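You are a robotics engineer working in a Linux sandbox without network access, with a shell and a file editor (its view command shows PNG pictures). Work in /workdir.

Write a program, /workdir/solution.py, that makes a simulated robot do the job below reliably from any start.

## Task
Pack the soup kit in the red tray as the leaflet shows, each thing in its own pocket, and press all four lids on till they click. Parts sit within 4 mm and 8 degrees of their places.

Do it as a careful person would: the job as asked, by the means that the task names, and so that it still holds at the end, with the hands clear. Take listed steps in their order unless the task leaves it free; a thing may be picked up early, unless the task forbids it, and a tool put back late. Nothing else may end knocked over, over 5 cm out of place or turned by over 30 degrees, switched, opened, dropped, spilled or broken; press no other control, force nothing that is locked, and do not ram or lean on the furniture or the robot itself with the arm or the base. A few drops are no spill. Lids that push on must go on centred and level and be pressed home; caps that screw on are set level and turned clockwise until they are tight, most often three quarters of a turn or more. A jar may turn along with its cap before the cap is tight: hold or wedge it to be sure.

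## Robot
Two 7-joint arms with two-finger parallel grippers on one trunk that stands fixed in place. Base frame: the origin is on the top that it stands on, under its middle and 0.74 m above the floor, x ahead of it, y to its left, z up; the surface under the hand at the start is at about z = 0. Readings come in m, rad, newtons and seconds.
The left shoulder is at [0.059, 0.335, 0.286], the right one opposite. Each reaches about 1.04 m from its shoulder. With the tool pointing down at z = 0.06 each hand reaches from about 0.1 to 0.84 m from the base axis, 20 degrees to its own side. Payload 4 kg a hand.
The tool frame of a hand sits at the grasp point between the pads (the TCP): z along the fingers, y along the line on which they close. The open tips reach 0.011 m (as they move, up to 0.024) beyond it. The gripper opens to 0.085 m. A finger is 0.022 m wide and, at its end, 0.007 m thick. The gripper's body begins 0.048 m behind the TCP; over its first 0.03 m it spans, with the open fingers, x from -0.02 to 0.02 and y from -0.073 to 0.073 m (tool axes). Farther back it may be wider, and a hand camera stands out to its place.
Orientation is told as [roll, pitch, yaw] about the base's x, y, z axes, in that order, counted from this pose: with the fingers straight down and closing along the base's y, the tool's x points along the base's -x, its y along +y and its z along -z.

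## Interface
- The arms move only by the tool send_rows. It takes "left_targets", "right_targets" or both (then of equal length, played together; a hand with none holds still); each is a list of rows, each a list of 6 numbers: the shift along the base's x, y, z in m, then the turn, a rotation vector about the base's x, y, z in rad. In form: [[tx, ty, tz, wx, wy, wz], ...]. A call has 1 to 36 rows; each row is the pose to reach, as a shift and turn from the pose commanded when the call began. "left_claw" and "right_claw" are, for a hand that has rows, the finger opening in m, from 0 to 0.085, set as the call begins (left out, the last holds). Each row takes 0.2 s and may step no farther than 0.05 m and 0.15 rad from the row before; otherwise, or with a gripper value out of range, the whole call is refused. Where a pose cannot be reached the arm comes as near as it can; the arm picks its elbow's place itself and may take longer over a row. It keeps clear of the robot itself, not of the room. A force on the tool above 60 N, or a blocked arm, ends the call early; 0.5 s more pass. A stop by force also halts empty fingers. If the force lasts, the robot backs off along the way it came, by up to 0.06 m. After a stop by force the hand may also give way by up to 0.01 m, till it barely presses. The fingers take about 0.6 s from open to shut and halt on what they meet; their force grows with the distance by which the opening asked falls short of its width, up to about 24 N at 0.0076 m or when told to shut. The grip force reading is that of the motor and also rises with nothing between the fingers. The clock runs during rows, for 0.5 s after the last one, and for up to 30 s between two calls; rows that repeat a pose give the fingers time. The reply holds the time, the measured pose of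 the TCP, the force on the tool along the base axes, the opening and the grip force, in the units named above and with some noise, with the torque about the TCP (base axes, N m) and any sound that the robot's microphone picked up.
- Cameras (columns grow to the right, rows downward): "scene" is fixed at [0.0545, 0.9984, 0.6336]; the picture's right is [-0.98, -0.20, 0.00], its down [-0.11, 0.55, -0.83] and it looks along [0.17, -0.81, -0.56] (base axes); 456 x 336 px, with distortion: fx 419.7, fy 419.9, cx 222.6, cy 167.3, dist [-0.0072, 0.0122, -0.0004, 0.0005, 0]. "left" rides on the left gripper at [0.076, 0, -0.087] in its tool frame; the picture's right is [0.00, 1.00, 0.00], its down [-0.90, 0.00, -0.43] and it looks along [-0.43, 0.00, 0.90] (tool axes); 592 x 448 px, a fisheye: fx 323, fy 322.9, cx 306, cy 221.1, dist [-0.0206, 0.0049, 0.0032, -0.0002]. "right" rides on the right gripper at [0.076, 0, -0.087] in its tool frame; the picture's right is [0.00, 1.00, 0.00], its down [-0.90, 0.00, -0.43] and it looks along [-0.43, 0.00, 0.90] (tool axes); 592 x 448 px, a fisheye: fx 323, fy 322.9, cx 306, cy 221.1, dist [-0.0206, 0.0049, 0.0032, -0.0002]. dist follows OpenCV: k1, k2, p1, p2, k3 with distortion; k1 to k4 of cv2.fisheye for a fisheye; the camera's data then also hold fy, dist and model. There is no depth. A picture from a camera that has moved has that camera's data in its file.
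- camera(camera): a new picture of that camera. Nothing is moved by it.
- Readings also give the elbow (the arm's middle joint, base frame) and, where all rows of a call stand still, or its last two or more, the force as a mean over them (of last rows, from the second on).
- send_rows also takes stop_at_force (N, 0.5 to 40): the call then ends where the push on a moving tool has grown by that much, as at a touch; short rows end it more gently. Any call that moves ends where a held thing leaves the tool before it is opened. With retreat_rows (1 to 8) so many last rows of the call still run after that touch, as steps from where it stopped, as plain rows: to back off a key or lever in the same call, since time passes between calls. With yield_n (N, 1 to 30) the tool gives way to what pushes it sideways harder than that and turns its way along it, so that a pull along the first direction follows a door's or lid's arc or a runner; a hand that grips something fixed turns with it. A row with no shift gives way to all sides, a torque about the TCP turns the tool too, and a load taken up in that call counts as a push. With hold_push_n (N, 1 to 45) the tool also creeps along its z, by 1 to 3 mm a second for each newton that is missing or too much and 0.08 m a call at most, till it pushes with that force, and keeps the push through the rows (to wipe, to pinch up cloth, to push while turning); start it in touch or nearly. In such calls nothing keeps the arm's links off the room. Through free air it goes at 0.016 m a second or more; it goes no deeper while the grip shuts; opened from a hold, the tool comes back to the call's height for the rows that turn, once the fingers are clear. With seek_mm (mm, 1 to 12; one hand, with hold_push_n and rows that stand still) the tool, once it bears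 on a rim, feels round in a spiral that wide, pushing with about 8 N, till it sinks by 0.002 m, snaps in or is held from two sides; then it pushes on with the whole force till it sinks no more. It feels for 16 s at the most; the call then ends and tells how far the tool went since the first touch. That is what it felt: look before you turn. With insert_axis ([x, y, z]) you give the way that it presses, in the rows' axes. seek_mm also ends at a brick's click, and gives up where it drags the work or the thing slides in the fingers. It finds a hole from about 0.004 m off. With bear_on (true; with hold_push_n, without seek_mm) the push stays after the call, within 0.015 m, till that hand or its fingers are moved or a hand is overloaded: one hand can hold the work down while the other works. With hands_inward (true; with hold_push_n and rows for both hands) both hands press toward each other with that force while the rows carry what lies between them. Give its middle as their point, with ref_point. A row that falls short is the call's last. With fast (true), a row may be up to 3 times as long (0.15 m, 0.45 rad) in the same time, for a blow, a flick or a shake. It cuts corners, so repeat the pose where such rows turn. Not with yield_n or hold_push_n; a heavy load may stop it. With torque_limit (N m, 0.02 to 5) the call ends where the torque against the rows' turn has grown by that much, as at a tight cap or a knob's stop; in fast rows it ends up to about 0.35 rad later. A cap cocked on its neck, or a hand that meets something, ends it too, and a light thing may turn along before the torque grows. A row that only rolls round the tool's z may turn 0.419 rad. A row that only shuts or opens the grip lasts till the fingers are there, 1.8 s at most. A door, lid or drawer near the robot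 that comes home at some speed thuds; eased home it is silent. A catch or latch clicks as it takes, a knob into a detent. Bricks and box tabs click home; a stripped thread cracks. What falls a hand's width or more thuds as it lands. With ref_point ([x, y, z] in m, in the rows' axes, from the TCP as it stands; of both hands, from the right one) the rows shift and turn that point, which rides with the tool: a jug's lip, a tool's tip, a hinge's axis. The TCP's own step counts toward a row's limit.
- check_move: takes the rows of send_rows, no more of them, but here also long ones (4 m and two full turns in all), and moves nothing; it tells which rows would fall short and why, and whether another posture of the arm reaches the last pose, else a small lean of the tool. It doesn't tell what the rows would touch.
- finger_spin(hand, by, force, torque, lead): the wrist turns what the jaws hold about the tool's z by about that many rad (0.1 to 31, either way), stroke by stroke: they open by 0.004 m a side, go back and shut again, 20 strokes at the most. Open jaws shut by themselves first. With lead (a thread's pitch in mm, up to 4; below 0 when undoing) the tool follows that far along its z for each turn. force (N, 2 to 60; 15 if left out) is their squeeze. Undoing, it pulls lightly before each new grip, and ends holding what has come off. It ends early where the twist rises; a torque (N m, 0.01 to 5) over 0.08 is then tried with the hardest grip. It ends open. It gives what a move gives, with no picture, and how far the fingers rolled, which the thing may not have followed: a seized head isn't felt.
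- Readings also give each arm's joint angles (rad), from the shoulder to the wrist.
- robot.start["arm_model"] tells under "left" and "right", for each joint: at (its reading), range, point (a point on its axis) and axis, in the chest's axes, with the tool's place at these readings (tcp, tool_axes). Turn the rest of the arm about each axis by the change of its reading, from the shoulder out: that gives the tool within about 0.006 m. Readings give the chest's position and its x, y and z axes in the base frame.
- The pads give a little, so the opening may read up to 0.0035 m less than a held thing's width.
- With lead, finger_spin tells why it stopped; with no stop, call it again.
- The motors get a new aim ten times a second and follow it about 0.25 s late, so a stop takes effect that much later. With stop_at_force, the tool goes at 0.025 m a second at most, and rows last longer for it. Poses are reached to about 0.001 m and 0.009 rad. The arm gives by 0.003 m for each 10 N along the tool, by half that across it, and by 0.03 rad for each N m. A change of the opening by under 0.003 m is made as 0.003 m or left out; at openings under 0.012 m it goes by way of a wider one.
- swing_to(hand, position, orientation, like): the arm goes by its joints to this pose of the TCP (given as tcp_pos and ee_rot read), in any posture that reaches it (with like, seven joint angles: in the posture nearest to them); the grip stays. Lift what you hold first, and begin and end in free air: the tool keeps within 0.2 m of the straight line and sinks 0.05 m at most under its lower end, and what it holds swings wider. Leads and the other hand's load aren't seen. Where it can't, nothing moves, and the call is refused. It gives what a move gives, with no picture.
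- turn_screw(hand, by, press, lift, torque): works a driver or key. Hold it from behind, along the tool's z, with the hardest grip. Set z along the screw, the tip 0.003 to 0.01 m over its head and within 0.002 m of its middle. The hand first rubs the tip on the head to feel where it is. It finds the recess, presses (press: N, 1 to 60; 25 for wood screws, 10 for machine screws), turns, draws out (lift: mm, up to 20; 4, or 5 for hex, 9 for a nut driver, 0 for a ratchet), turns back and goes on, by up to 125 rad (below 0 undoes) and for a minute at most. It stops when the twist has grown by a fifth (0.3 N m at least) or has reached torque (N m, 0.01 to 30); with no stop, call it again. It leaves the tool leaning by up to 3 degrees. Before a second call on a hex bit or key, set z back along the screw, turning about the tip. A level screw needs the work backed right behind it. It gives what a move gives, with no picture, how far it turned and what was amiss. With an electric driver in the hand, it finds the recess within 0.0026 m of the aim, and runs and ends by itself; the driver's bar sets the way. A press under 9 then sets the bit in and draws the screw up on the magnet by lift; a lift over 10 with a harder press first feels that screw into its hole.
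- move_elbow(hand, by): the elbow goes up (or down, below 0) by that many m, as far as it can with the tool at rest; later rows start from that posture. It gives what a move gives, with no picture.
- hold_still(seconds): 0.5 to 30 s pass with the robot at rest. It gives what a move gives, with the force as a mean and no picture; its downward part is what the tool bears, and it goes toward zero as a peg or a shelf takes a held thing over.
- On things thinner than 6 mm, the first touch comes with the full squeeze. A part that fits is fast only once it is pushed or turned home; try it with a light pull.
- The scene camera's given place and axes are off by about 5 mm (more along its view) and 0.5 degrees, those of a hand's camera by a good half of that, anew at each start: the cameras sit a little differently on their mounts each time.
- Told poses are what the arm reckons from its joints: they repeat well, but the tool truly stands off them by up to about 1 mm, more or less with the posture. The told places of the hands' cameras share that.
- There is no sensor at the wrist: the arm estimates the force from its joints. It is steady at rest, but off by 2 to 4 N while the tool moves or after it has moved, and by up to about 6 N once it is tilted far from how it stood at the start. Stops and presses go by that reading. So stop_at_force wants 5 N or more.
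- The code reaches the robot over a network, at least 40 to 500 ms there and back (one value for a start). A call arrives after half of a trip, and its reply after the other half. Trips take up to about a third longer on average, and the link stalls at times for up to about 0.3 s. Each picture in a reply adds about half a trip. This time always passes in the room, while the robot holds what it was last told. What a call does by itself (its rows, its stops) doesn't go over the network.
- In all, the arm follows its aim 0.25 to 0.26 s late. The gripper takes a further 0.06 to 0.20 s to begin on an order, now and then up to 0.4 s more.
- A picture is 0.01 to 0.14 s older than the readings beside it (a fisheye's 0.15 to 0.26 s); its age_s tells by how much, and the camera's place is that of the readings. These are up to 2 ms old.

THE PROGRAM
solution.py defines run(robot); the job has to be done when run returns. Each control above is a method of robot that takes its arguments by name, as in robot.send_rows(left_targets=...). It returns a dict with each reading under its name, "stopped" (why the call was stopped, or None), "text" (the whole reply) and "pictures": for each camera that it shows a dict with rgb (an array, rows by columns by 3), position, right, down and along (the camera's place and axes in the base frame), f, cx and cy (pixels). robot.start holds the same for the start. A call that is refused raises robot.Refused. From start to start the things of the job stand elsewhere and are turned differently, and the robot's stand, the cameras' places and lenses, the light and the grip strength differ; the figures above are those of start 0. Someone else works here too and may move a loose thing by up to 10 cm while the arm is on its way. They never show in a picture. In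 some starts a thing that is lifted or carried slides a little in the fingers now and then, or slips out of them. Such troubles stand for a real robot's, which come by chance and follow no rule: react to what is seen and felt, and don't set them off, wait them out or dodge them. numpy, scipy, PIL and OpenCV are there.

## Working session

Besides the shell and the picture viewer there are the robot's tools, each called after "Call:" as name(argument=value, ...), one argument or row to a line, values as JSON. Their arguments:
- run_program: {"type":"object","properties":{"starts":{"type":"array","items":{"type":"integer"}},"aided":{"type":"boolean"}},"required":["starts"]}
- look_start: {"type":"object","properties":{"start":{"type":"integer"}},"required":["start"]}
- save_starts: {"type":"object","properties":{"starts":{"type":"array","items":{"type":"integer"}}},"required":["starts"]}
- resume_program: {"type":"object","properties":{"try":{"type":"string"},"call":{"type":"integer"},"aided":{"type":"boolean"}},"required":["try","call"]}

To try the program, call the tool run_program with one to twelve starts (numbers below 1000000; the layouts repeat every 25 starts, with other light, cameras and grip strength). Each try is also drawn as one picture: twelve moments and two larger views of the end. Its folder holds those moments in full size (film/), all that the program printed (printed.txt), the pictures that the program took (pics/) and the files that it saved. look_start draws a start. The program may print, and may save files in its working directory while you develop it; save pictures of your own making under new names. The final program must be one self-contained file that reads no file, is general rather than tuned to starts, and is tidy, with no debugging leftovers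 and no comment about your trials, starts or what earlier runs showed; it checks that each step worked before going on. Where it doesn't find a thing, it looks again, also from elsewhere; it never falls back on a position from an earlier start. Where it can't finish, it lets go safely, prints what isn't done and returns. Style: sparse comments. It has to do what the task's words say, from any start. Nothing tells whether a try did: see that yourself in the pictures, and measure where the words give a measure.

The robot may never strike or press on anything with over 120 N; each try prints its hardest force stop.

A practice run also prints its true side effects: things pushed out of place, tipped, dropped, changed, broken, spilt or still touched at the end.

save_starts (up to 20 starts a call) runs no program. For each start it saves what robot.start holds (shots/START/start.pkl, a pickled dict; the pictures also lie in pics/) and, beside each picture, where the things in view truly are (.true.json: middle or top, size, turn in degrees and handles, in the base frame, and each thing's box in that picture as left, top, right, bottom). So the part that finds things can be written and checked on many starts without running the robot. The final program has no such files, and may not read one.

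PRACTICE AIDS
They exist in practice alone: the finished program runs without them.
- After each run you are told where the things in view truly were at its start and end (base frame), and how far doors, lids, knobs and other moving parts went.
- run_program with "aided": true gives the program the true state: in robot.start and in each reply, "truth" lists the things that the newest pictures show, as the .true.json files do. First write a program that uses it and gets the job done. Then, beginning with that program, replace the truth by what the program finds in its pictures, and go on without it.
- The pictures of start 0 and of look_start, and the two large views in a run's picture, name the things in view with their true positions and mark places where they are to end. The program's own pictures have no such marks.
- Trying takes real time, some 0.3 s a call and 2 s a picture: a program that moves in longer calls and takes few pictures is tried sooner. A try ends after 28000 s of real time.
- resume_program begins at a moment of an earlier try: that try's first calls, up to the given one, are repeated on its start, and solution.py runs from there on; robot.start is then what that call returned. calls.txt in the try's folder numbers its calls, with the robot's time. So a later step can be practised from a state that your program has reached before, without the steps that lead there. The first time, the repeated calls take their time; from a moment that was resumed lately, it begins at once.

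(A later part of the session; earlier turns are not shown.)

```bash
cd /workdir; cat src/d_world.py src/e_plan.py
```

```text
# ---------------------------------------------------------------- the table

POCKETS = [(WHITE_POT, 48, 74), (YELLOW_POT, 48, 16), (BLUE_POT, 48, -42),
           (POT_LID, 48, 74), (POT_LID, 48, 16), (POT_LID, 48, -42),
           (WHITE_BALL, -60, 84), (WHITE_BALL, -60, 42), (WHITE_BALL, -60, 0),
           (BLACK_BALL, -18, 84), (BLACK_BALL, -18, 42), (BLACK_BALL, -18, 0),
           (TOFU, -58, -84), (TOFU, -58, -42), (DUMPLING, -12, -84), (DUMPLING, -12, -42),
           (LIME, 31, -86), (EGG, 65, -86), (HANDLE, 0, 0)]
SEAT_HEIGHT = {POT_LID: 0.024, HANDLE: 0.052}
COVER_HALF = np.array([0.112, 0.087, 0.0055])
POSTS = [(0.06, 0.33), (0.06, -0.33), (0.0, 0.0)]
BACK_WALL = 0.70


def block(points, centre, axes, half, rounded=False):
    """Signed distance to a box, or to a cylinder round the box's z."""
    q = abs((points - centre) @ axes) - half
    if rounded:
        q = np.stack([np.hypot(q[..., 0] + half[0], q[..., 1] + half[1]) - half[0], q[..., 2]], -1)
    return length(np.maximum(q, 0)) + np.minimum(q.max(-1), 0)


def distance_to(thing, points):
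    if thing.kind.form == "ball":
        return length(points - thing.pos) - thing.kind.half[0]
    return block(points, thing.pos, thing.axes, thing.kind.half, thing.kind.form == "round")


def find_mat(views):
    """Middle, heading and half size of the green mat."""
    rgb, seen = AREA.mosaic(views, MAT_TOP)
    _, red, yellow = np.moveaxis(tones(rgb), -1, 0)
    green = AREA.at(MAT_TOP)[opened(closed(seen & (red < -0.12) & (yellow > -0.2), 3), 19) > 0][::7]
    if len(green) < 500:
        raise Trouble("the mat is not in sight")
    frames = yawed(np.radians(np.arange(-90, 90, 0.5)))
    low, high = np.percentile(green @ frames, [0.2, 99.8], axis=1)
    k = abs((high - low) / 2 - MAT.half).sum(1).argmin()
    mat = fit(Thing(MAT, frames[k] @ (low[k] + high[k]) / 2, frames[k]), views[::2], (3, 3, 0, 0, 0, 0.5))
    return mat.pos[:2], heading(mat.axes), MAT.half[:2]


class World:
    """What is known of the table: mat, tray, leaflet, cloth, the loose things and the packed ones."""

    def __init__(self, views, tray, packed):
        self.loose, self.strays, self.packed = [], [], packed
        self.set_tray(tray)
        self.mat = find_mat(views)
        self.leaflet = self.find_leaflet(views)

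        rgb, seen = AREA.mosaic(views, 0.03)
        points = AREA.at(0.0)
        heap = seen & (tones(rgb)[..., 1] > 0.3) & (self.in_tray(points) < -0.03) & (self.to_leaflet(points) > 0.03)
        heap = opened(closed(heap, 5), 25) | closed(heap, 5) & cv2.dilate(opened(heap, 25), np.ones((21, 21)))
        self.cloth = (distance_transform_edt(1 - heap) - distance_transform_edt(heap)).astype(np.float32) * AREA.step

    def set_tray(self, pose):
        self.tray = pose
        self.seats = [Thing(kind, placed(np.array([x / 1000, y / 1000, FLOOR + SEAT_HEIGHT.get(kind, kind.half[2])]), pose),
                            yawed(pose[2] + PI / 2)) for kind, x, y in POCKETS]

    def find_leaflet(self, views):
        middle, yaw, half = self.mat
        lean = pitched(-PI / 3)
        x, y, turned = (a.ravel() for a in np.meshgrid(np.arange(0, 0.035, 0.003), np.arange(-0.1, 0.1, 0.002),
                                                       yaw + np.array([-0.04, -0.02, 0, 0.02, 0.04])))
        axes = yawed(turned) @ lean
        pos = placed(np.c_[half[0] + x, y, 0 * x], [*middle, yaw]) + axes[:, :, 0] * LEAFLET.half[0] + UP * 0.003
        best = np.concatenate([edge_match(LEAFLET, pos[k:k + 300], axes[k:k + 300], views[::2]) for k in range(0, len(pos), 300)]).argmax()
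        return Thing(LEAFLET, pos[best], axes[best])

    def to_leaflet(self, points):
        depth = 0.08
        sheet = self.leaflet
        return block(points, sheet.pos - depth * sheet.axes[:, 2], sheet.axes, LEAFLET.half + [0, 0.002, depth])

    def to_fixtures(self, points):
        cloth = map_coordinates(self.cloth, np.moveaxis(points[..., :2] - AREA.lo, -1, 0) / AREA.step, order=1, mode="nearest")
        z = points[..., 2]
        posts = [length(points[..., :2] - xy) - 0.05 for xy in POSTS]
        return np.min([self.to_leaflet(points), np.maximum(cloth + 0.25 * (z - 0.03), z - 0.13), BACK_WALL - points[..., 0], *posts], 0)

    def in_tray(self, points):
        return depth_in(points, self.tray[:2], self.tray[2], TRAY_HALF)

    def ground(self, points, margin=0.0, floor=FLOOR):
        z = np.where(self.in_tray(points) > 0, floor, MAT_TOP * (depth_in(points, *self.mat) > -margin))
        for handle in self.of(HANDLE):
            on_top = depth_in(points, handle.pos[:2], heading(handle.axes), COVER_HALF[:2]) > -margin
            z = np.where(on_top, handle.pos[2] - HANDLE.half[2], z)
        return z

    def rest(self, kind, pos, axes):
        """Heights at which things at these places and turns lie on the ground."""
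        if kind.form == "ball":
            return self.ground(pos, 0.005) + kind.half[2]
        if kind is HANDLE:
            return MAT_TOP + 2 * COVER_HALF[2] + kind.half[2]
        points = kind.points @ np.swapaxes(axes, -1, -2)
        return (self.ground(pos[..., None, :] + points, -0.001) - points[..., 2]).max(-1)

    def of(self, kind):
        return [thing for thing in self.loose if thing.kind is kind]

    def covered(self):
        return any(self.in_tray(handle.pos) > -0.085 and handle.pos[2] > 0.04 for handle in self.of(HANDLE))

    def things(self):
        return self.loose + self.strays + [self.seats[index] for index in self.packed]

    def height_of(self, points):
        return np.min(points[:, 2] - self.ground(points, 0.003, POCKET_TOP))

    def room_round(self, points, without=None):
        """Least distance of points from the tray's walls and from the things."""
        low = points[points[:, 2] < 0.085]
        if not len(low):
            return 0.03
        middle = low[low[:, 2].argmin()]
        depth = self.in_tray(low)
        wall = np.maximum(depth - WALL if self.in_tray(middle) > 0 else -depth, low[:, 2] - RIM)
        near = [thing for thing in self.things() if thing is not without and length(thing.pos - middle) < 0.14]
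        return min([wall.min()] + [distance_to(thing, low).min() for thing in near])

    def free_spots(self, near):
        """A few clear places on the mat, the handiest first."""
        points = AREA.at(MAT_TOP + 0.01)[::5, ::5].reshape(-1, 3)
        gaps = [depth_in(points, *self.mat) + 0.01, -self.in_tray(points), self.to_fixtures(points) - 0.04]
        gaps += [distance_to(thing, points) for thing in self.loose if thing is not near]
        gaps += [0.01 - depth_in(points, handle.pos[:2], heading(handle.axes), COVER_HALF[:2]) for handle in self.of(HANDLE)]
        reach = np.array([length(points[:, :2] - SHOULDER[:2] * [1, side]) for side in (1, -1)])
        cost = (length(points - near.pos) + length(points[:, :2] - self.tray[:2]) + abs(points[:, 0] - 0.36)
                - 25 * np.minimum(np.min(gaps, 0), 0.07) + (abs(reach - 0.48).min(0) > 0.19))
        spots = []
        for _ in range(3):
            spots.append(points[cost.argmin()])
            cost[length(points - spots[-1]) < 0.05] = np.inf
        return spots

    def best_views(self, views, pos, count=4):
        """The nearest and steepest views with a clear sight of a place."""
        def worth(view):
            sight = np.linspace(pos, view.pos, 24)[3:]
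            in_view = view.colours(pos + ring(8) * 0.024)[1].mean() - 0.7
            return in_view * unit(view.pos - pos)[2] ** 2 / length(view.pos - pos) * (self.to_fixtures(sight).min() > 0.01)

        return [view for view in sorted(views, key=worth, reverse=True)[:count] if worth(view) > 0]

    def spots(self, views, grid, height, shapes):
        """Places where the views show one of the level outlines at this height, the clearest first."""
        points = grid.at(cv2.blur(self.ground(grid.at(0.0)), (7, 7)) + height)
        total, weight = 0j, 0.1
        for view in views:
            rgb, free = view.colours(points)
            dx, dy = np.gradient(tones(rgb), axis=(0, 1))
            doubled = dot(dx + 1j * dy, dx + 1j * dy)
            w = cv2.erode(free.astype(np.float32), None) * steepness(view, points)
            total, weight = total + w * doubled / (abs(doubled) + 0.02 ** 2), weight + w
        scores = []
        for kind, yaw in shapes:
            patch = Grid((-0.04, -0.04), (0.041, 0.041), grid.step).at(0.0)
            distance = block(patch, 0, yawed(yaw), kind.half + UP, kind.form != "box")
            dx, dy = np.gradient(distance)
            kernel = np.exp(-(distance / 0.002) ** 2 + 2j * np.arctan2(dy, dx))
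            scores.append(sum(cv2.filter2D(part(total / weight), -1, part(kernel) / abs(kernel).sum())
                              for part in (np.real, np.imag)))
        score = np.max(scores, 0)
        peaks = (score == maximum_filter(score, 15)) & (score > 0.36) & (self.to_fixtures(points) > 0.005)
        order = np.argsort(-score[peaks])
        return points[peaks][order], np.argmax(scores, 0)[peaks][order]

    def find_handle(self, views, grid):
        shapes = [(HANDLE, yaw) for yaw in np.arange(-8, 8) * PI / 16]
        guesses = [self.judge(Thing(HANDLE, spot, yawed(shapes[k][1])), self.best_views(views, spot), (3, 3, 0, 0, 0, 4))
                   for spot, k in zip(*self.spots(views, grid, 0.03, shapes))
                   if self.in_tray(spot) < -0.04 and self.best_views(views, spot)]
        return [handle for handle in sorted(guesses, key=by_score)[-1:] if handle.score > 0.3]

    def judge(self, thing, views, spread, resting=True, doubt=0.0):
        thing = fit(thing, views, spread, rest=resting and self.rest)
        thing.score -= 0.6 * colour_miss(thing, views) + doubt
        return thing

    def lumps(self, views):
        """Places in and at the tray that look unlike tray and mat from all sides."""
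        grid = Grid(self.tray[:2] - 0.16, self.tray[:2] + 0.16, 0.004)
        points = np.stack([grid.at(z) for z in np.arange(0.018, 0.08, 0.004)], 2)
        depth, votes = self.in_tray(points), 0
        for view in views:
            rgb, free = view.colours(points)
            red = tones(rgb)[..., 1]
            votes = votes + free * steepness(view, points) ** 0.3 * (((red < 0.42) & ((red > -0.21) | (depth > 0.01))) - 0.8)
        odd = (votes > 0) & (abs(depth + 0.003) > 0.005) & (points[..., 2] > self.ground(points) + 0.004)
        for thing in self.things():
            odd[odd] = distance_to(thing, points[odd]) > 0.005
        places = []
        for zone in (odd & (depth > 0), odd & (abs(depth) < 0.025)):
            cover = cv2.GaussianBlur(cv2.filter2D(np.float32(np.minimum(zone.sum(2), 3)), -1, disc(13) / 400), (0, 0), 1)
            for xy in grid.xy[(cover == maximum_filter(cover, 9)) & (cover > 0.08)]:
                places.append(points[zone & (length(points[..., :2] - xy) < 0.028)].mean(0) - 0.005 * UP)
        return [place for place in places if self.to_fixtures(place[None]) > 0.02]

    def rummage(self, kind, spot, views):
        """The best pose near a spot for a thing that may be perched or lean in any way."""
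        random, count = np.random.default_rng(0), 8000
        lean, spin = 6 * (kind.form != "ball"), 6 * (kind is TOFU)
        pos = spot + random.normal(0, [0.004, 0.004, 0.007], (count, 3))
        axes = turn(random.normal(0, lean, (count, 3)) * random.choice([0.01, 0.05, 0.25], (count, 1)))
        axes = axes @ yawed(random.uniform(0, PI, count))
        if kind in (POT_LID, TOFU):
            axes[axes[:, 2, 2] < 0] @= pitched(PI)
        score = np.concatenate([edge_match(kind, *batch, views) for batch in zip(np.split(pos, 8), np.split(axes, 8))])
        guesses = [self.judge(Thing(kind, pos[k], axes[k]), views, (2, 2, 3, lean, lean, spin), False, 0.04)
                   for k in np.argsort(-score)[:6]]
        best = max(guesses, key=by_score)
        guesses += [self.judge(best, views, (1, 1, 2, lean, lean, spin), False, 0.04),
                    self.judge(replace(best, axes=yawed(heading(best.axes))), views, (2, 2, 3, 0, 0, spin), False, 0.02)]
        best = max(guesses, key=by_score)
        best.score -= 0.2 * (kind is POT_LID and best.score < 0.56)  # with any pose allowed, much looks a little like a lid
        return best

    def identify(self, kind, spot, views, thorough=True):
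        """The best pose of this kind of thing on the ground near a spot: flat, leaning on an edge, or on its side."""
        def posed(axes):
            return Thing(kind, np.r_[spot[:2], self.rest(kind, spot, axes)], axes)

        topples = thorough and bool(kind.skin)
        rough = [colour_miss(posed(axes), views, np.min) for axes in [np.eye(3), pitched(PI)][:1 + topples]]
        if min(rough) > 0.5 or self.in_tray(spot) > 0:
            return Thing(kind, spot, np.eye(3), -1)
        spin = 12 * (kind.form == "box")
        starts = yawed(np.arange(4) * PI / 8) if spin else [np.eye(3)]
        best = max((self.judge(posed(axes), views, (3, 3, 0, 0, 0, spin)) for axes in starts), key=by_score)
        if kind.form == "ball":
            return best
        rim = ring(24) * (length(kind.corners[0, :2]) + 0.004)
        heights = self.ground(best.pos + rim)
        others = []
        if np.ptp(heights) > 0.005:
            lean = turn(0.4 * unit(np.cross((heights - heights.mean()) @ rim, UP)))
            others += [self.judge(posed(lean @ axes), views, (3, 3, 2.5, 7, 7, spin)) for axes in starts]
            others.append(self.judge(best, views, (2, 2, 6, 0, 0, 0)))
        if topples and best.score < 0.5:
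            others += [self.judge(posed(yawed(a) @ pitched(kind.rests[0])), views, (3, 3, 0, 0, 0, 15)) for a in np.arange(8) * PI / 4]
            others.append(self.judge(posed(pitched(PI) @ best.axes), views, (3, 3, 0, 0, 0, spin)))
        return max([best] + [replace(thing, score=thing.score - 0.02 - 0.08 * (thing.tilt > 3)) for thing in others], key=by_score)

    def detect(self, views, grid, kinds, lumps=(), misses=()):
        """The things that the views show in the grid, at most as many as are listed in kinds."""
        spots = []
        for spot in np.vstack([self.spots(views, grid, height, [(kind, 0) for kind in pair])[0]
                               for height, pair in ((0.024, (DUMPLING, BLUE_POT)), (0.011, (LIME, POT_LID)))]):
            if all(length(spot[:2] - other[:2]) > 0.006 for other, _ in spots):
                spots.append((spot, self.best_views(views, spot)))
        lumps = [(spot, self.best_views(views, spot)) for spot in lumps]
        found, kinds = [], list(kinds)

        def free(pos, gap=0.007):
            return all(distance_to(thing, pos) > gap for thing in found + self.things())

        # A filling can pass for a white ball and any round thing for a lid, so these come last.
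        first = [kind for kind in dict.fromkeys(kinds) if kind not in (WHITE_BALL, POT_LID)]
        for group, thorough in product((first, [WHITE_BALL], [POT_LID]), (False, True)):
            group = [kind for kind in group if kind in kinds]
            guesses = [self.identify(kind, spot, near, thorough) for spot, near in spots if near and free(spot) for kind in group]
            guesses += [self.rummage(kind, spot, near) for spot, near in lumps if near and thorough for kind in group]
            for thing in guesses:
                thing.score -= 0.1 * min(2, sum(miss.kind is thing.kind and length(miss.pos - thing.pos) < 0.02 for miss in misses))
            for thing in sorted(guesses, key=by_score, reverse=True):
                if thing.kind in kinds and thing.score > (0.25 if thorough else 0.5) and free(thing.pos, min(thing.kind.half) / 2):
                    kinds.remove(thing.kind)
                    found.append(thing)
        return found

    def note_strays(self, view, pos):
        """Looks round a place for things that someone has put there since the survey."""
        self.strays = []
        kinds = [thing.kind for thing in self.loose if thing.kind not in SEAT_HEIGHT]
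        found = self.detect([view], Grid(pos[:2] - 0.08, pos[:2] + 0.08, 0.002), kinds)
        self.strays = [thing for thing in found if thing.score > 0.4]


def by_score(thing):
    return thing.score
# ---------------------------------------------------------------- planning

CARRY = 0.062
SPINS = np.arange(24) * PI / 12


@dataclass(eq=False)
class Grasp:
    """How a thing is held: its middle in the tool frame, and the tool's axes in its own frame."""
    hand: Hand
    kind: Kind
    offset: np.ndarray
    axes: np.ndarray

    def tool(self, pos, frame):
        axes = frame @ self.axes
        return pos - axes @ self.offset, axes

    def points(self):
        """Corners of the held thing in the tool frame."""
        if self.kind is HANDLE:
            return self.offset + (box_points(-COVER_HALF, COVER_HALF, 0.06) - 0.016 * UP) @ self.axes
        return self.offset + self.kind.corners @ self.axes


def angle_between(a, b):
    return np.arccos(np.clip((np.einsum("...ij,...ij", a, b) - 1) / 2, -1, 1))


def slant(axes):
    return np.arccos(np.clip(-axes[..., 2, 2], -1, 1))


def held_width(kind):
    return kind.width - 0.0025 * kind.soft


def spread(kind, tight):
    return kind.width + (0.012 if not tight or kind is HANDLE else 0.004 if kind.form == "round" and not kind.soft else 0.003)


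def alike(thing):
    """All the frames of a thing that can't be told from its own."""
    kind = thing.kind
    if kind.form != "box":
        return yawed(np.arctan2(thing.axes[1, 2], thing.axes[0, 2]) * (thing.tilt > 0.01)) @ pitched(thing.tilt) @ yawed(SPINS)
    frames = thing.axes @ yawed(SPINS[::12 if kind is HANDLE else 6])
    return np.vstack([frames, frames @ pitched(PI)]) if kind is TOFU else frames


def pose_cost(world, hand, pos, axes, finger_points, without=None):
    """Zero for an easy pose, more as the joints or the room get tight, infinite if it can't be taken."""
    tips = pos + finger_points @ axes.T
    if world.height_of(tips) < 0.001:
        return np.inf
    slack = hand.slack(pos, axes)
    gap = world.room_round(tips, without)
    inside = world.in_tray(tips[tips[:, 2].argmin()]) > 0
    if slack < 0.04 or gap < (0.0003 if inside else -0.003):
        return np.inf
    body = pos + BODY @ axes.T
    room = min(world.height_of(body), world.room_round(body), world.to_fixtures(np.vstack([tips[::3], body])).min())
    if room < 0.004:
        return np.inf
    wanted = 0.003 if inside else 0.006
    return 6 * max(0.2 - slack, 0) + 800 * max(wanted - gap, 0) + 1500 * max(0.001 - gap, 0) + 150 * max(0.025 - room, 0)


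def cheapest(options, rate, bound=np.inf):
    """The (cost, option) with the least sum of its own first entry and its rating, or (inf, None)."""
    best = np.inf, None
    for option in sorted(options, key=lambda option: option[0]):
        if option[0] >= min(best[0], bound):
            break
        cost = option[0] + rate(*option[1:])
        if cost < min(best[0], bound):
            best = cost, option[1:]
    return best


def seat_options(world, index):
    """(cost, middle, frame) of the ways to hold a thing as it is let go in its pocket."""
    seat = world.seats[index]
    kind = seat.kind
    if kind.form == "ball":
        inward = unit(np.sign(np.r_[world.tray[:2] - seat.pos[:2], 0]))
        # Where the fingers find no room beside it, a ball is let go just over its pocket.
        return [(600 * shift + 200 * rise, seat.pos + shift * inward + rise * UP, frame)
                for rise in (0, 0.026) for shift in (0, 0.001, 0.002) for frame in yawed(SPINS)]
    frames = [frame for frame in alike(seat) if frame[2, 2] > 0]
    options = [(0, seat.pos, frame) for frame in frames]
    if kind is TOFU:  # rolled away from a wall, the outer finger clears it
        for roll in (0.24, -0.24, 0.32, -0.32):
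            for frame in frames @ turn([roll, 0, 0]):
                rise = kind.half[0] * np.sin(abs(roll))
                options.append((4 * abs(roll), seat.pos + kind.half[2] * (frame[:, 2] - UP) + rise * UP, frame))
    return options


def spare_options(world, thing):
    """Ways to set a thing down on the mat: upright, or else on its side if that is as far as one grasp can turn it."""
    kind = thing.kind
    tilts = [0] + [sign * tilt for tilt in kind.rests if tilt < thing.tilt + 0.4 for sign in (1, -1)]
    return [(0.5 * rank + 12 * abs(tilt), np.r_[spot[:2], world.rest(kind, spot, frame)], frame)
            for rank, spot in enumerate(world.free_spots(thing)) for tilt in tilts for frame in yawed(SPINS) @ pitched(tilt)]


def plan_put(world, grasp, options, like, without=None, bound=np.inf):
    """(cost, (TCP, axes)) of the best way to let go, lifted as far as the fingertips need."""
    kind = grasp.kind
    points = fingers(held_width(kind), spread(kind, True))
    lowest = 0.0 if kind in SEAT_HEIGHT else 0.001
    poses = []
    for cost, middle, frame in options:
        pos, axes = grasp.tool(middle, frame)
        floor = POCKET_TOP if world.in_tray(middle) > 0 else MAT_TOP
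        lift = max(lowest, floor + 0.0012 - pos[2] - np.min(points @ axes[2]))
        if lift < 0.006:
            cost += 200 * (lift - lowest) + 3 * slant(axes) ** 2 + 0.25 * angle_between(axes, like)
            poses.append((cost, pos + lift * UP, axes))
    return cheapest(poses, lambda pos, axes: pose_cost(world, grasp.hand, pos, axes, points, without), bound)


def plan_transfer(world, hands, thing, options, pitches, failed):
    """(cost, grasp, TCP and axes for the pick) of the best way to take a thing to one of the options."""
    kind, frames = thing.kind, alike(thing)
    points = fingers(held_width(kind), spread(kind, world.in_tray(thing.pos) > 0))
    styles = [(2 * rank + 0.7 * k + 0.04 * side ** 2 * (1 + 2 * kind.soft) + 0.001 * abs(pitch), hand, depth, side, pitch)
              for rank, hand in zip((0, 0.25), hands) for k, depth in enumerate(kind.depths)
              for side in (0, 3, -3, 6, -6) for pitch in pitches]
    best = np.inf, None, None
    for prior, hand, depth, side, pitch in sorted(styles, key=lambda style: style[0]):
        offset = np.array([side / 1000, 0, tip_reach(held_width(kind)) - depth / 1000])
        grasp = Grasp(hand, kind, offset, tool_axes(0, np.radians(pitch)))
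        places, turns = grasp.tool(thing.pos, frames)
        costs = prior + 5 * slant(turns) ** 2 + 3 * abs(turns[:, 2, 1]) + 0.25 * angle_between(turns, hand.axes)
        costs += sum(1.5 * (angle_between(turns, axes) < 0.4) for who, axes in failed if who is hand)
        picks = [pick for pick in zip(costs, places, turns) if slant(pick[2]) < 0.96]
        cost, pick = cheapest(picks, lambda pos, axes: pose_cost(world, hand, pos, axes, points, thing), best[0])
        if pick:
            cost += plan_put(world, grasp, options, pick[1], thing, best[0] - cost)[0]
            if cost < best[0]:
                best = cost, grasp, pick
    return best


def plan_look(world, hand, target, toward, like, load):
    """A pose whose camera sees the target from near the given direction, with the tool turned like the given one."""
    points = np.vstack([fingers(float(hand.opening)), load])
    yaws = yawed(heading(like @ DOWN_TOOL) + SPINS)
    options = []
    for pitch in (0,) if len(load) else (0, 0.3, -0.3, 0.6, -0.6):
        for axes in yaws @ tool_axes(0, pitch):
            bottom = np.min(np.vstack([points, BODY]) @ axes[2]) - CAMERA_AT @ axes[2]
            for off in (0, 0.2, 0.42):
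                back = axes @ [np.sin(off), 0, -np.cos(off)]
                for more in (0, 0.05):
                    distance = max(0.17, (CARRY - bottom - target[2]) / back[2]) + more
                    cost = 6 * length(back - toward) + abs(pitch) + 0.8 * angle_between(axes, like) + 20 * more
                    options.append((cost, target + distance * back - axes @ CAMERA_AT, axes))
    pose = cheapest(options, lambda pos, axes: pose_cost(world, hand, pos, axes, points))[1]
    if pose is None:
        raise Trouble("no place to look from")
    return pose


def plan_orbit(world, hand, ball):
    """Poses in the wrist's order that show a ball from all round, close and low; none unless it lies free on the mat."""
    poses = [(ball.pos + axes @ [0.02, 0, -0.01], axes) for axes in yawed(SPINS) @ tool_axes(0, -0.15)]
    poses = [pose for pose in poses if pose_cost(world, hand, *pose, fingers(0.085)) < 4]
    free = len(poses) >= 21 and (world.ground(ball.pos + ring(8) * 0.025) == MAT_TOP).all()
    return sorted(poses, key=lambda pose: hand.posture(*pose)[6]) if free else []


def plan_route(world, hand, pos, axes, load):
    """Poses that lead up, across and down: straight, or turning in the free lane down the table's middle."""
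    points = np.vstack([fingers(float(hand.opening))[::4], load])

    def ways_out(pos, axes):
        top = np.r_[pos[:2], max(pos[2], CARRY - np.min(np.vstack([points, BODY]) @ axes[2]))]
        lane = np.r_[np.clip(pos[0], 0.33, 0.40), top[1:]]
        home = np.r_[lane[0], hand.side * max(hand.side * pos[1], -0.18), top[2]]
        return [[(p, axes) for p in way] for way in ([top], [top, lane], [top, home])]

    def rate(route):
        legs = [hand.way(a, b, 0.04, 0.3) for a, b in zip(route, route[1:])]
        costs = [min(pose_cost(world, hand, *pose, points), 50) for leg in legs for pose in zip(*leg)]
        return max(costs[:-1], default=0)

    routes = [out + back[::-1] for out in ways_out(hand.pos, hand.axes) for back in ways_out(pos, axes)]
    options = [(0.1 * len(route) + 2 * length(np.diff([p for p, _ in route], axis=0)).sum(), route) for route in routes]
    return cheapest(options, rate)[1][0] + [(pos, axes)]
```

```bash
cd /workdir; cat src/f_job.py; cat tmp/plan2.py; cat tmp/mk.py
```

```text
# ---------------------------------------------------------------- the job

# Camera place, quarter turns and pitch of the pictures that cover the table.
SURVEY = {"right": [((0.40, -0.20), 3), ((0.24, -0.12), 3), ((0.24, 0.14), 3), ((0.36, 0.22), 1), ((0.22, 0.06), 1),
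                    ((0.25, -0.18), 1), ((0.32, -0.36), 1)],
          "left": [((0.36, 0.28), 3), ((0.33, 0.50), 3), ((0.46, 0.50), 1), ((0.33, 0.42), 1)]}
PARKED = {"left": (np.array([0.33, 0.54, 0.30]), tool_axes(-PI / 2, 0.1)), "right": (np.array([0.40, -0.40, 0.30]), tool_axes(PI))}
NOTHING = np.zeros((0, 3))
LIMIT = 12


class Packer:
    def __init__(self, robot):
        self.robot = robot
        self.left, self.right = Hand(robot, "left"), Hand(robot, "right")
        self.hand = self.left
        self.world, self.held, self.packed = None, None, set()
        self.taken, self.failed, self.misses = None, [], []
        self.stance_checks = {LIME: 6, EGG: 6}

    # moving

    def hands(self):
        return [self.hand, self.left if self.hand is self.right else self.right]

    def load(self):
        return self.held.points() if self.held else NOTHING

    def travel(self, pos, axes, hand=None):
        hand = hand or self.hand
        for stop in plan_route(self.world, hand, pos, axes, self.load() if hand is self.hand else NOTHING):
            if length(stop[0] - hand.pos) > 0.002 or angle_between(stop[1], hand.axes) > 0.02:
                hand.move(*stop, step=0.02 if self.held else 0.035)
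                hand.raise_elbow()
        if length(pos - hand.pos) > 0.003:
            hand.move(pos, axes)
        if length(pos - hand.pos) > 0.006:
            raise Trouble("the arm falls short of its aim")

    def use(self, hand):
        if hand is not self.hand:
            self.travel(*PARKED[self.hand.name])
            self.hand = hand

    def above(self, pos, axes, along=UP):
        """The pose drawn back till hand and load clear the tray's rim."""
        points = np.vstack([fingers(float(self.hand.opening)), self.load()])
        return pos + along * max(CARRY - pos[2] - np.min(points @ axes[2]), 0.025) / along[2]

    # looking

    def look_at(self, target, toward=UP, like=None):
        like = self.hand.axes if like is None else like
        self.travel(*plan_look(self.world, self.hand, target, toward, like, self.load()))
        return self.hand.look(self.world.tray)

    def overview(self, hand, shift):
        views = []
        for xy, quarters in SURVEY[hand.name]:
            axes = tool_axes(-quarters * PI / 2, 0.25)
            hand.swing(np.r_[xy, 0.32] + shift - axes @ CAMERA_AT, axes)
            views.append(hand.look())
        return views

    def calibrate(self, hand, tray):
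        """Finds how the camera sits on the hand from pictures of the tray all round."""
        views = []
        for k in range(4):
            axes = tool_axes(-PI / 2 * (k + (hand is self.left)))
            for back, side, z in ((0.06, 0.0, 0.19), (0.12, 0.08 * (-1) ** k, 0.30)):
                pos = np.r_[min(tray[0], 0.39), tray[1], z] + axes @ ([back, side, 0] - CAMERA_AT)
                hand.swing(pos, axes)
                views.append(hand.look())
        if not hand.mount.any() and fit_tray(views, tray, calibrate=True) is None:
            raise Trouble("the tray was lost from sight")
        return views

    def survey(self, shift):
        """Looks over the whole table with both hands and finds everything afresh."""
        if self.world:
            self.travel(*PARKED[self.hand.name])
        for hand in (self.left, self.right):
            hand.grip(0.085)
        self.left.swing(*PARKED["left"])
        views, tray = [self.left.look()], None
        for hand in (self.right, self.left):
            self.hand = hand
            if hand is self.right:
                views += self.overview(hand, shift)
                tray = find_tray(views)
                if tray is None and self.world:
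                    tray = self.world.tray
                if tray is None:
                    raise Trouble("the tray is not in sight")
            if hand is self.right or not hand.mount.any():
                views += self.calibrate(hand, tray)
            if hand is self.left:
                views += self.overview(hand, shift)
            else:
                hand.swing(*PARKED[hand.name])
        for view in views:
            view.mount(view.hand.mount)
        tray = fit_tray(views[1:], tray)
        if tray is None:
            raise Trouble("the tray is not in sight")
        for view in views:
            view.tray = tray
        world = World(views, tray, self.packed)
        world.loose = world.find_handle(views, AREA)
        kinds = [POCKETS[index][0] for index in self.missing()[:-1]]
        world.loose += world.detect(views, AREA, kinds, world.lumps(views), self.misses)
        self.world = world
        for index, thing in product(self.missing()[:-1], world.loose):
            seat = world.seats[index]
            in_place = length(thing.pos - seat.pos) < 0.003 and angle_between(alike(thing), seat.axes).min() < 0.135
            if thing.kind is seat.kind and thing.kind is not POT_LID and in_place:
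                world.loose.remove(thing)
                self.packed.add(index)

    def missing(self):
        return [index for index in range(len(POCKETS)) if index not in self.packed]

    def track_tray(self, views):
        tray = fit_tray(views, self.world.tray)
        if tray is None:
            raise Trouble("the tray has moved")
        self.world.set_tray(tray)

    def locate(self, thing, like):
        """Measures a loose thing from straight above, and from the sides if it may not lie flat."""
        world = self.world
        views = [self.look_at(thing.pos, like=like)]
        if thing.kind is HANDLE:
            found = world.judge(thing, views, (3, 3, 0, 0, 0, 3))
        else:
            uneven = thing.tilt > 0.1 or np.ptp(world.ground(thing.pos + ring(12) * 0.028)) > 0.005
            at_tray = world.in_tray(thing.pos) > -0.03
            if uneven and thing.kind.form != "ball" or at_tray:
                out = thing.axes[:, 2]
                sides = ring(4 if thing.tilt > 0.8 else 2) @ yawed(np.arctan2(out[1], out[0])).T
                views += [self.look_at(thing.pos, unit(UP + 0.75 * side)) for side in sides]
            found = world.identify(thing.kind, thing.pos, views)
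            if at_tray:
                found = max(found, world.rummage(thing.kind, thing.pos, views), key=by_score)
        if found.score < (0.15 if thing.kind.patches else 0.25):
            raise Trouble(f"the {thing.kind.name} is not where it was")
        thing.pos, thing.axes, thing.score = found.pos, found.axes, found.score
        world.note_strays(views[0], thing.pos)

    def check_stance(self, ball):
        """Finds how the lime or the egg lies, and tells whether that could be seen."""
        hand, views = self.hand, []
        self.stance_checks[ball.kind] -= 1
        for pos, axes in plan_orbit(self.world, hand, ball):
            if not views:
                hand.grip(0.085)
            (hand.move if views and angle_between(axes, hand.axes) < 0.3 else self.travel)(pos, axes)
            views.append(hand.look(self.world.tray))
        if views:
            ball.axes = stance(ball, views)
        return bool(views)

    def inspect(self, index):
        world = self.world
        inward = unit(np.r_[world.tray[:2] - world.seats[index].pos[:2], 0])
        views = [self.look_at(world.seats[index].pos, toward) for toward in (UP, unit(UP + 0.45 * inward))]
        self.track_tray(views)
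        self.check_pocket(index, views, 0.003)

    def inspect_all(self):
        """Checks all the food once more before the tray is shut."""
        world, views = self.world, []
        indices = sorted(self.packed)[6:]
        for pos in (world.seats[index].pos for index in indices):
            if all(unit(view.pos - pos)[2] < 0.93 for view in world.best_views(views, pos)):
                views.append(self.look_at(pos))
        self.track_tray(views)
        for index in indices:
            self.check_pocket(index, world.best_views(views, world.seats[index].pos, 3), 0.004)

    def check_pocket(self, index, views, tolerance):
        """Counts the pocket as packed, or a thing that sits badly in it as loose again."""
        world, seat = self.world, self.world.seats[index]
        kind = seat.kind
        lean, spin = 5 * (kind.form != "ball"), 3 * (kind is TOFU)
        flat = fit(seat, views, (2, 2, 0, 0, 0, spin))
        free = fit(flat, views, (1.5, 1.5, 3, lean, lean, spin))
        off = length(flat.pos - seat.pos)
        self.packed.discard(index)
        if free.score - 0.6 * colour_miss(free, views) < 0.3:
            raise Trouble(f"the {kind.name} is not in its pocket")
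        if free.score > flat.score + 0.1:
            world.loose.append(free)
        elif off > 0.005 or off > tolerance and plan_transfer(world, self.hands(), flat, seat_options(world, index), [0], [])[1]:
            world.loose.append(flat)
        else:
            self.packed.add(index)
        return flat

    def check_hold(self, view):
        hand, grasp = self.hand, self.held
        expected = Thing(grasp.kind, hand.pos + hand.axes @ grasp.offset, hand.axes @ grasp.axes.T)
        seen = fit(expected, [view], (0, 0, 3, 0, 0, 0))
        if seen.score < 0.28:
            raise Trouble(f"the {grasp.kind.name} is not where it was in the fingers")
        if length(seen.pos - expected.pos) > 0.0042:
            grasp.offset = (seen.pos - hand.pos) @ hand.axes
            raise Trouble(f"the {grasp.kind.name} has slid in the fingers")

    # handling

    def plan(self, thing, index, hands, known=True):
        """A grasp that takes the thing to its pocket, or else one that stands it upright on the mat first."""
        world, kind = self.world, thing.kind
        if known and thing.tilt < 0.1 and not (kind is POT_LID and world.in_tray(thing.pos) > -0.02):
            cost, grasp, pick = plan_transfer(world, hands, thing, seat_options(world, index), [0], self.failed)
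            if grasp and pose_cost(world, grasp.hand, *pick, fingers(kind.width), thing) < 3:
                return grasp, pick, True
        pitches = [0, 12, -12, 24, -24, 34, -34, 45, -45] + [56, -56, 70, -70, 90, -90, 112, -112, 135, -135] * int(thing.tilt > 0.7)
        cost, grasp, pick = plan_transfer(world, hands, thing, spare_options(world, thing), pitches, self.failed)
        return grasp, pick, False

    def drag(self, thing):
        """Draws a thing out of a corner of the tray, with the shut fingertips on its top."""
        world, hand = self.world, self.hand
        inward = unit(np.r_[world.tray[:2] - thing.pos[:2], 0])
        pos = thing.pos + tip_reach(0.0) * UP
        options = [(angle_between(axes, hand.axes), axes) for axes in yawed(SPINS) @ DOWN_TOOL]
        best = cheapest(options, lambda axes: pose_cost(world, hand, pos + 0.004 * UP, axes, fingers(0.0), thing))[1]
        if best:
            hand.grip(0.0)
            self.travel(self.above(pos, best[0]), best[0])
            hand.lower(pos, best[0], 0.001)
            hand.move(hand.pos + 0.002 * UP)
            hand.move(hand.pos + 0.025 * inward, step=0.003, stop_at_force=8)
            hand.move(self.above(hand.pos, hand.axes), step=0.005)

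    def close_on(self, kind):
        """Lids are gripped hard, to be pressed on; food is held as lightly as will do."""
        hand = self.hand
        if kind in SEAT_HEIGHT:
            hand.grip(0.0)
        elif kind.form == "round" and not kind.soft:
            hand.grip(kind.width - 0.006)
        else:
            hand.grip(kind.width + (0.0005 if kind.soft else 0.002))
            if hand.opening > kind.width + 0.004:
                raise Trouble(f"the {kind.name} lies askew in the fingers")
            hand.clasp(0.45 if kind.soft else 1.5, kind.width - 0.006)
        if not -0.006 < hand.opening - kind.width < 0.004 or hand.pinch < 0.3:
            raise Trouble(f"the {kind.name} was missed")

    def pick(self, thing, grasp, pos, axes):
        world, hand, kind = self.world, self.hand, thing.kind
        back = unit(UP - axes[2, 1] * axes[:, 1])
        hand.grip(spread(kind, world.in_tray(thing.pos) > 0))
        hover = self.above(pos, axes, back)
        self.travel(hover, axes)
        hand.settle(hover, axes)
        view = hand.look(world.tray)
        seen = fit(thing, [view], (2, 2, 0, 0, 0, 0))
        if seen.score < 0.15 or length(seen.pos - thing.pos) > 0.005:
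            raise Trouble(f"the {kind.name} has moved")
        world.note_strays(view, thing.pos)
        tips = pos + fingers(float(hand.opening)) @ axes.T
        if any(distance_to(stray, tips).min() < 0 for stray in world.strays) or not hand.lower(pos, axes):
            raise Trouble(f"something is in the way at the {kind.name}")
        hand.settle(pos, axes, 0.001)
        short = grasp.offset[2] - tip_reach(kind.width) + kind.depths[0] / 1000
        if kind is POT_LID and short > 0.003 and not hand.lower(pos - short * UP, axes, 0.001):
            hand.move(hand.pos + 0.001 * UP, axes)  # among the pockets the fingers get no deeper
        self.close_on(kind)
        world.loose.remove(thing)
        self.held = replace(grasp, offset=(thing.pos - hand.pos) @ hand.axes * [1, 0, 1])
        hand.move(self.above(pos, axes), axes, step=0.008)

    def bring(self, options):
        """Carries the held thing over the best of the options and returns the pose for letting go."""
        pose = plan_put(self.world, self.held, options, self.hand.axes)[1]
        if pose is None:
            raise Trouble(f"there is no room to set the {self.held.kind.name} down")
        hover = self.above(*pose)
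        self.travel(hover, pose[1])
        self.hand.settle(hover, pose[1])
        return pose

    def let_go(self):
        hand, kind = self.hand, self.held.kind
        self.held = None
        hand.grip(spread(kind, True))
        hand.move(self.above(hand.pos, hand.axes, unit(UP - hand.axes[2, 1] * hand.axes[:, 1])), step=0.005)

    def set_aside(self, thing):
        hand, grasp = self.hand, self.held
        options = [(0, thing.pos, thing.axes @ spin) for spin in yawed(SPINS[::12])] if thing.kind is HANDLE else spare_options(self.world, thing)
        pos, axes = self.bring(options)
        hand.lower(pos, axes)
        self.world.loose.append(Thing(thing.kind, pos + axes @ grasp.offset, axes @ grasp.axes.T))
        self.let_go()

    def aim(self, index):
        """Measures the held thing's place again, with the hand turned as it will be there."""
        world = self.world
        pose = plan_put(world, self.held, seat_options(world, index), self.hand.axes)[1]
        if pose is None:
            raise Trouble(f"there is no room for the {self.held.kind.name}")
        seat = world.seats[index]
        target = seat.pos if seat.kind is POT_LID else np.r_[(seat.pos[:2] + world.tray[:2]) / 2, 0.03]
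        view = self.look_at(target, like=pose[1])
        self.check_hold(view)
        if seat.kind is POT_LID:
            pot = fit(world.seats[index - 3], [view], (2.5, 2.5, 0, 0, 0, 0))
            if pot.score < 0.3:
                raise Trouble("the pot has moved")
            world.set_tray(world.tray + (pot.pos - seat.pos) * [1, 1, 0])
        else:
            self.track_tray([view])
        return seat_options(world, index)

    def turn_over(self):
        """Passes a pot lid to the other hand, which takes it from the far side."""
        giver, taker = self.hands()
        ready = {hand: (np.array([0.40, 0.30 * hand.side, 0.28]), tool_axes(yaw))
                 for hand, yaw in ((giver, -giver.side * PI / 2), (taker, PI))}
        level = {hand: turn([-hand.side * PI / 2, 0, 0]) @ axes for hand, (_, axes) in ready.items()}
        taker.grip(spread(POT_LID, False))
        for hand in ready:
            self.travel(*ready[hand], hand)
        giver.glide(ready[giver][0] * [1, 0, 1], level[giver])
        middle = giver.pos + giver.axes @ self.held.offset
        grasp = Grasp(taker, POT_LID, UP * self.held.offset[2], DOWN_TOOL)
        for back in (0.1, 0.02, 0, 0):
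            taker.glide(middle - level[taker] @ (grasp.offset + back * UP), level[taker])
        taker.grip(0.0)
        giver.grip(spread(POT_LID, False))
        self.hand, self.held = taker, grasp
        giver.glide(giver.pos - 0.1 * giver.axes[:, 2], giver.axes)
        for hand in ready:
            hand.glide(*ready[hand])
        self.travel(*PARKED[giver.name], giver)

    def put_in(self, index):
        hand = self.hand
        pos, axes = self.bring(self.aim(index))
        entry = pos + 0.010 * UP
        if hand.lower(entry, axes):
            hand.settle(entry, axes)
        hand.lower(pos, axes, 0.0015)
        if hand.pos[2] - pos[2] > 0.005:
            raise Trouble(f"the {self.held.kind.name} does not go into its pocket")
        self.let_go()
        self.inspect(index)

    def press_on(self, index):
        """Feels for the place where the lid sinks over the rim, and presses there till it clicks."""
        hand = self.hand
        hand.clicked, touches = False, []
        step = 0.0022 if self.held.kind is HANDLE else 0.0015
        ways = np.vstack([ring(3), 1.7 * ring(3) @ yawed(PI / 6), 2 * ring(3)])
        for k, way in enumerate(step * ways):  # feeling about can push the tray along, so aim afresh
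            pos, axes = self.bring(self.aim(index))
            hand.lower(pos + UP * (max(touches, default=0.003) + 0.007), axes)
            for at in pos + np.outer([0, 1, -1] if k < 3 else [1, -1], axes @ way):
                entry = at + UP * (max(touches, default=0.003) + 0.007)
                hand.move(hand.pos * [1, 1, 0] + UP * entry[2], axes)
                hand.settle(entry, axes, 0.0004)
                hand.lower(at + 0.003 * UP, axes, 0.001)
                touches.append(hand.pos[2] - pos[2])
                if touches[-1] < max(0.0048, max(touches) - 0.0025):
                    for push in np.arange(0.003, 0.0085, 0.001):
                        if hand.clicked or hand.force[2] > 28:
                            break
                        hand.move(np.r_[at[:2], hand.pos[2] - push], axes, step=0.002)
                if hand.clicked:
                    self.packed.add(index)
                    return self.let_go()
            hand.move(self.above(pos, axes), axes, step=0.008)
        if self.held.kind is POT_LID and min(touches) > 0.0048:  # it lies on the rim with its top
            self.turn_over()
        raise Trouble(f"the {self.held.kind.name} does not go on")

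    def transfer(self, index):
        world, kind = self.world, POCKETS[index][0]
        if not world.of(kind):
            raise Trouble(f"no {kind.name} is in sight")
        thing = self.taken = min(world.of(kind), key=lambda thing: length(thing.pos[:2] - world.tray[:2]))
        self.misses.append(thing)
        doubtful = self.stance_checks.get(kind)
        hands = [hand for hand in self.hands() if doubtful and plan_orbit(world, hand, thing)]
        grasp, pick, direct = self.plan(thing, index, hands or self.hands())
        self.use(grasp.hand if grasp else self.left if thing.pos[1] > 0.1 else self.right)
        self.hand.grip(spread(kind, False))
        self.locate(thing, pick and pick[1])
        grasp, pick, direct = self.plan(thing, index, [self.hand], not doubtful or self.check_stance(thing))
        if grasp is None:
            if world.in_tray(thing.pos) > 0 and not kind.soft and kind is not HANDLE:
                self.drag(thing)
            raise Trouble(f"the {kind.name} is out of reach")
        self.failed.append((self.hand, pick[1]))
        self.pick(thing, grasp, *pick)
        self.misses.clear()
        if not direct:
            self.set_aside(thing)
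        elif kind in SEAT_HEIGHT:
            self.press_on(index)
        else:
            self.put_in(index)
        self.failed.clear()

    def recover(self):
        """Sets down what is still held and draws the hand back."""
        hand = self.hand
        if self.held and hand.opening > self.held.kind.width - 0.008:
            try:
                self.set_aside(self.taken)
            except Trouble as trouble:
                print("Trouble:", trouble)
        self.held = None
        if self.world:
            if hand.pos[2] < 0.085:
                hand.grip(min(hand.opening + 0.005, 0.085))
            hand.move(self.above(hand.pos, hand.axes), step=0.008)

    def work(self):
        known, troubles = False, 0
        for _ in range(80):
            if not self.missing() or troubles > LIMIT:
                break
            try:
                if not known:
                    self.recover()
                    self.survey(0.03 * min(troubles, 1) * ring(5)[2 * troubles % 5] * [0.5, 1, 0])
                    known = True
                if len(self.missing()) == 1 and not self.world.covered():
                    self.inspect_all()
                self.transfer(self.missing()[0])
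            except (Trouble, self.robot.Refused) as trouble:
                print("Trouble:", trouble)
                known, troubles = False, troubles + 1
        try:
            self.recover()
            if self.world:
                self.travel(*PARKED[self.hand.name])
        except (Trouble, self.robot.Refused) as trouble:
            print("Trouble:", trouble)


def run(robot):
    packer = Packer(robot)
    packer.work()
    missing = [POCKETS[index][0].name for index in packer.missing()]
    print("Not done: " + ", ".join(missing) if missing else "The kit is packed and all four lids have clicked.")
from q import *
from plan import Rob,deg
import time,glob,re
def worlds():
    out={}
    for r in sorted(glob.glob('/workdir/runs/0[3-6]*_start*')):
        fs=sorted(glob.glob(r+'/world*.pkl'),key=lambda f:int(re.findall(r'world(\d+)',f)[0]))
        if fs:
            d=pickle.load(open(fs[0],'rb'))
            if isinstance(d,dict) and len(d['loose'])==19 and not d['packed']: out[int(r.split('start')[1])%25]=fs[0]
    return out
def load(f):
    P=S.Packer(Rob);W=load_world(f);W.packed=P.packed;P.world=W;return P,W
if __name__=='__main__':
  Wd=worlds();print(sorted(Wd))
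  first=int(sys.argv[1]); rng=np.random.default_rng(int(sys.argv[2]))
  for s in (map(int,sys.argv[3:]) if sys.argv[3:] else sorted(Wd)):
    if s not in Wd: continue
    P,W=load(Wd[s]);print('layout',s,flush=True)
    for i in range(19):
        kind=S.POCKETS[i][0];th=min(W.of(kind),key=lambda t:S.length(t.pos[:2]-W.tray[:2]))
        if i<first: W.loose.remove(th);P.packed.add(i);continue
        true=S.yawed(rng.uniform(0,7))@S.pitched(rng.choice(kind.rests)) if kind in P.stance_checks else None
        for k in range(7):
            t0=time.time()
            doubt=P.stance_checks.get(kind)
            hands=[h for h in P.hands() if doubt and S.plan_orbit(W,h,th)]
            g,pick,direct=P.plan(th,i,hands or P.hands())
            P.hand=h=g.hand if g else P.left if th.pos[1]>0.1 else P.right
            n=len(S.plan_orbit(W,h,th)) if doubt else -1
            if doubt:
                th.axes=true if n else np.eye(3)
                g,pick,direct=P.plan(th,i,[h],bool(n))
            if not g: print('  FAIL',i,kind.name,th.pos,deg(th.tilt));W.loose.remove(th);break
            pc=S.pose_cost(W,h,*pick,S.fingers(S.spread(kind,False)),th)
            W.loose.remove(th)
            c,put=S.plan_put(W,g,S.seat_options(W,i) if direct else S.spare_options(W,th),pick[1])
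            mid=put[0]+put[1]@g.offset
            h.pos,h.axes=put[0]+S.UP*.04,put[1]
            new=S.Thing(kind,mid-S.UP*.001,put[1]@g.axes.T)
            if pc>1.5 or time.time()-t0>8 or not direct or S.slant(pick[1])>.3 or doubt and n<23: print('  %2d %-10s'%(i,kind.name),(th.pos[:2]*1000).round(),'orbit',n,'tilt',deg(th.tilt),'->',deg(new.tilt),h.name[0],'slant',deg(S.slant(pick[1])),'pc %.1f'%pc,'off',(g.offset*1000).round()[::2],'|','put' if direct else 'STAGE',((mid-(W.seats[i].pos if direct else 0))*1000).round(1),'slant',deg(S.slant(put[1])),'c %.1f'%c,'t %.1f'%(time.time()-t0),flush=True)
            if direct: break
            th=new;W.loose.append(th)
            if doubt and n: true=th.axes
        else: print('  ENDLESS',i);W.loose.remove(th)
        P.packed.add(i)
# python3 tmp/mk.py [extra.py]  -> solution.py
import sys,glob
s=''.join(open(f).read()+'\n\n' for f in sorted(glob.glob('/workdir/src/[a-y]_*.py'))).rstrip()+'\n'
for f in sys.argv[1:]: s+='\n\n'+open(f).read()
open('/workdir/solution.py','w').write(s)
```

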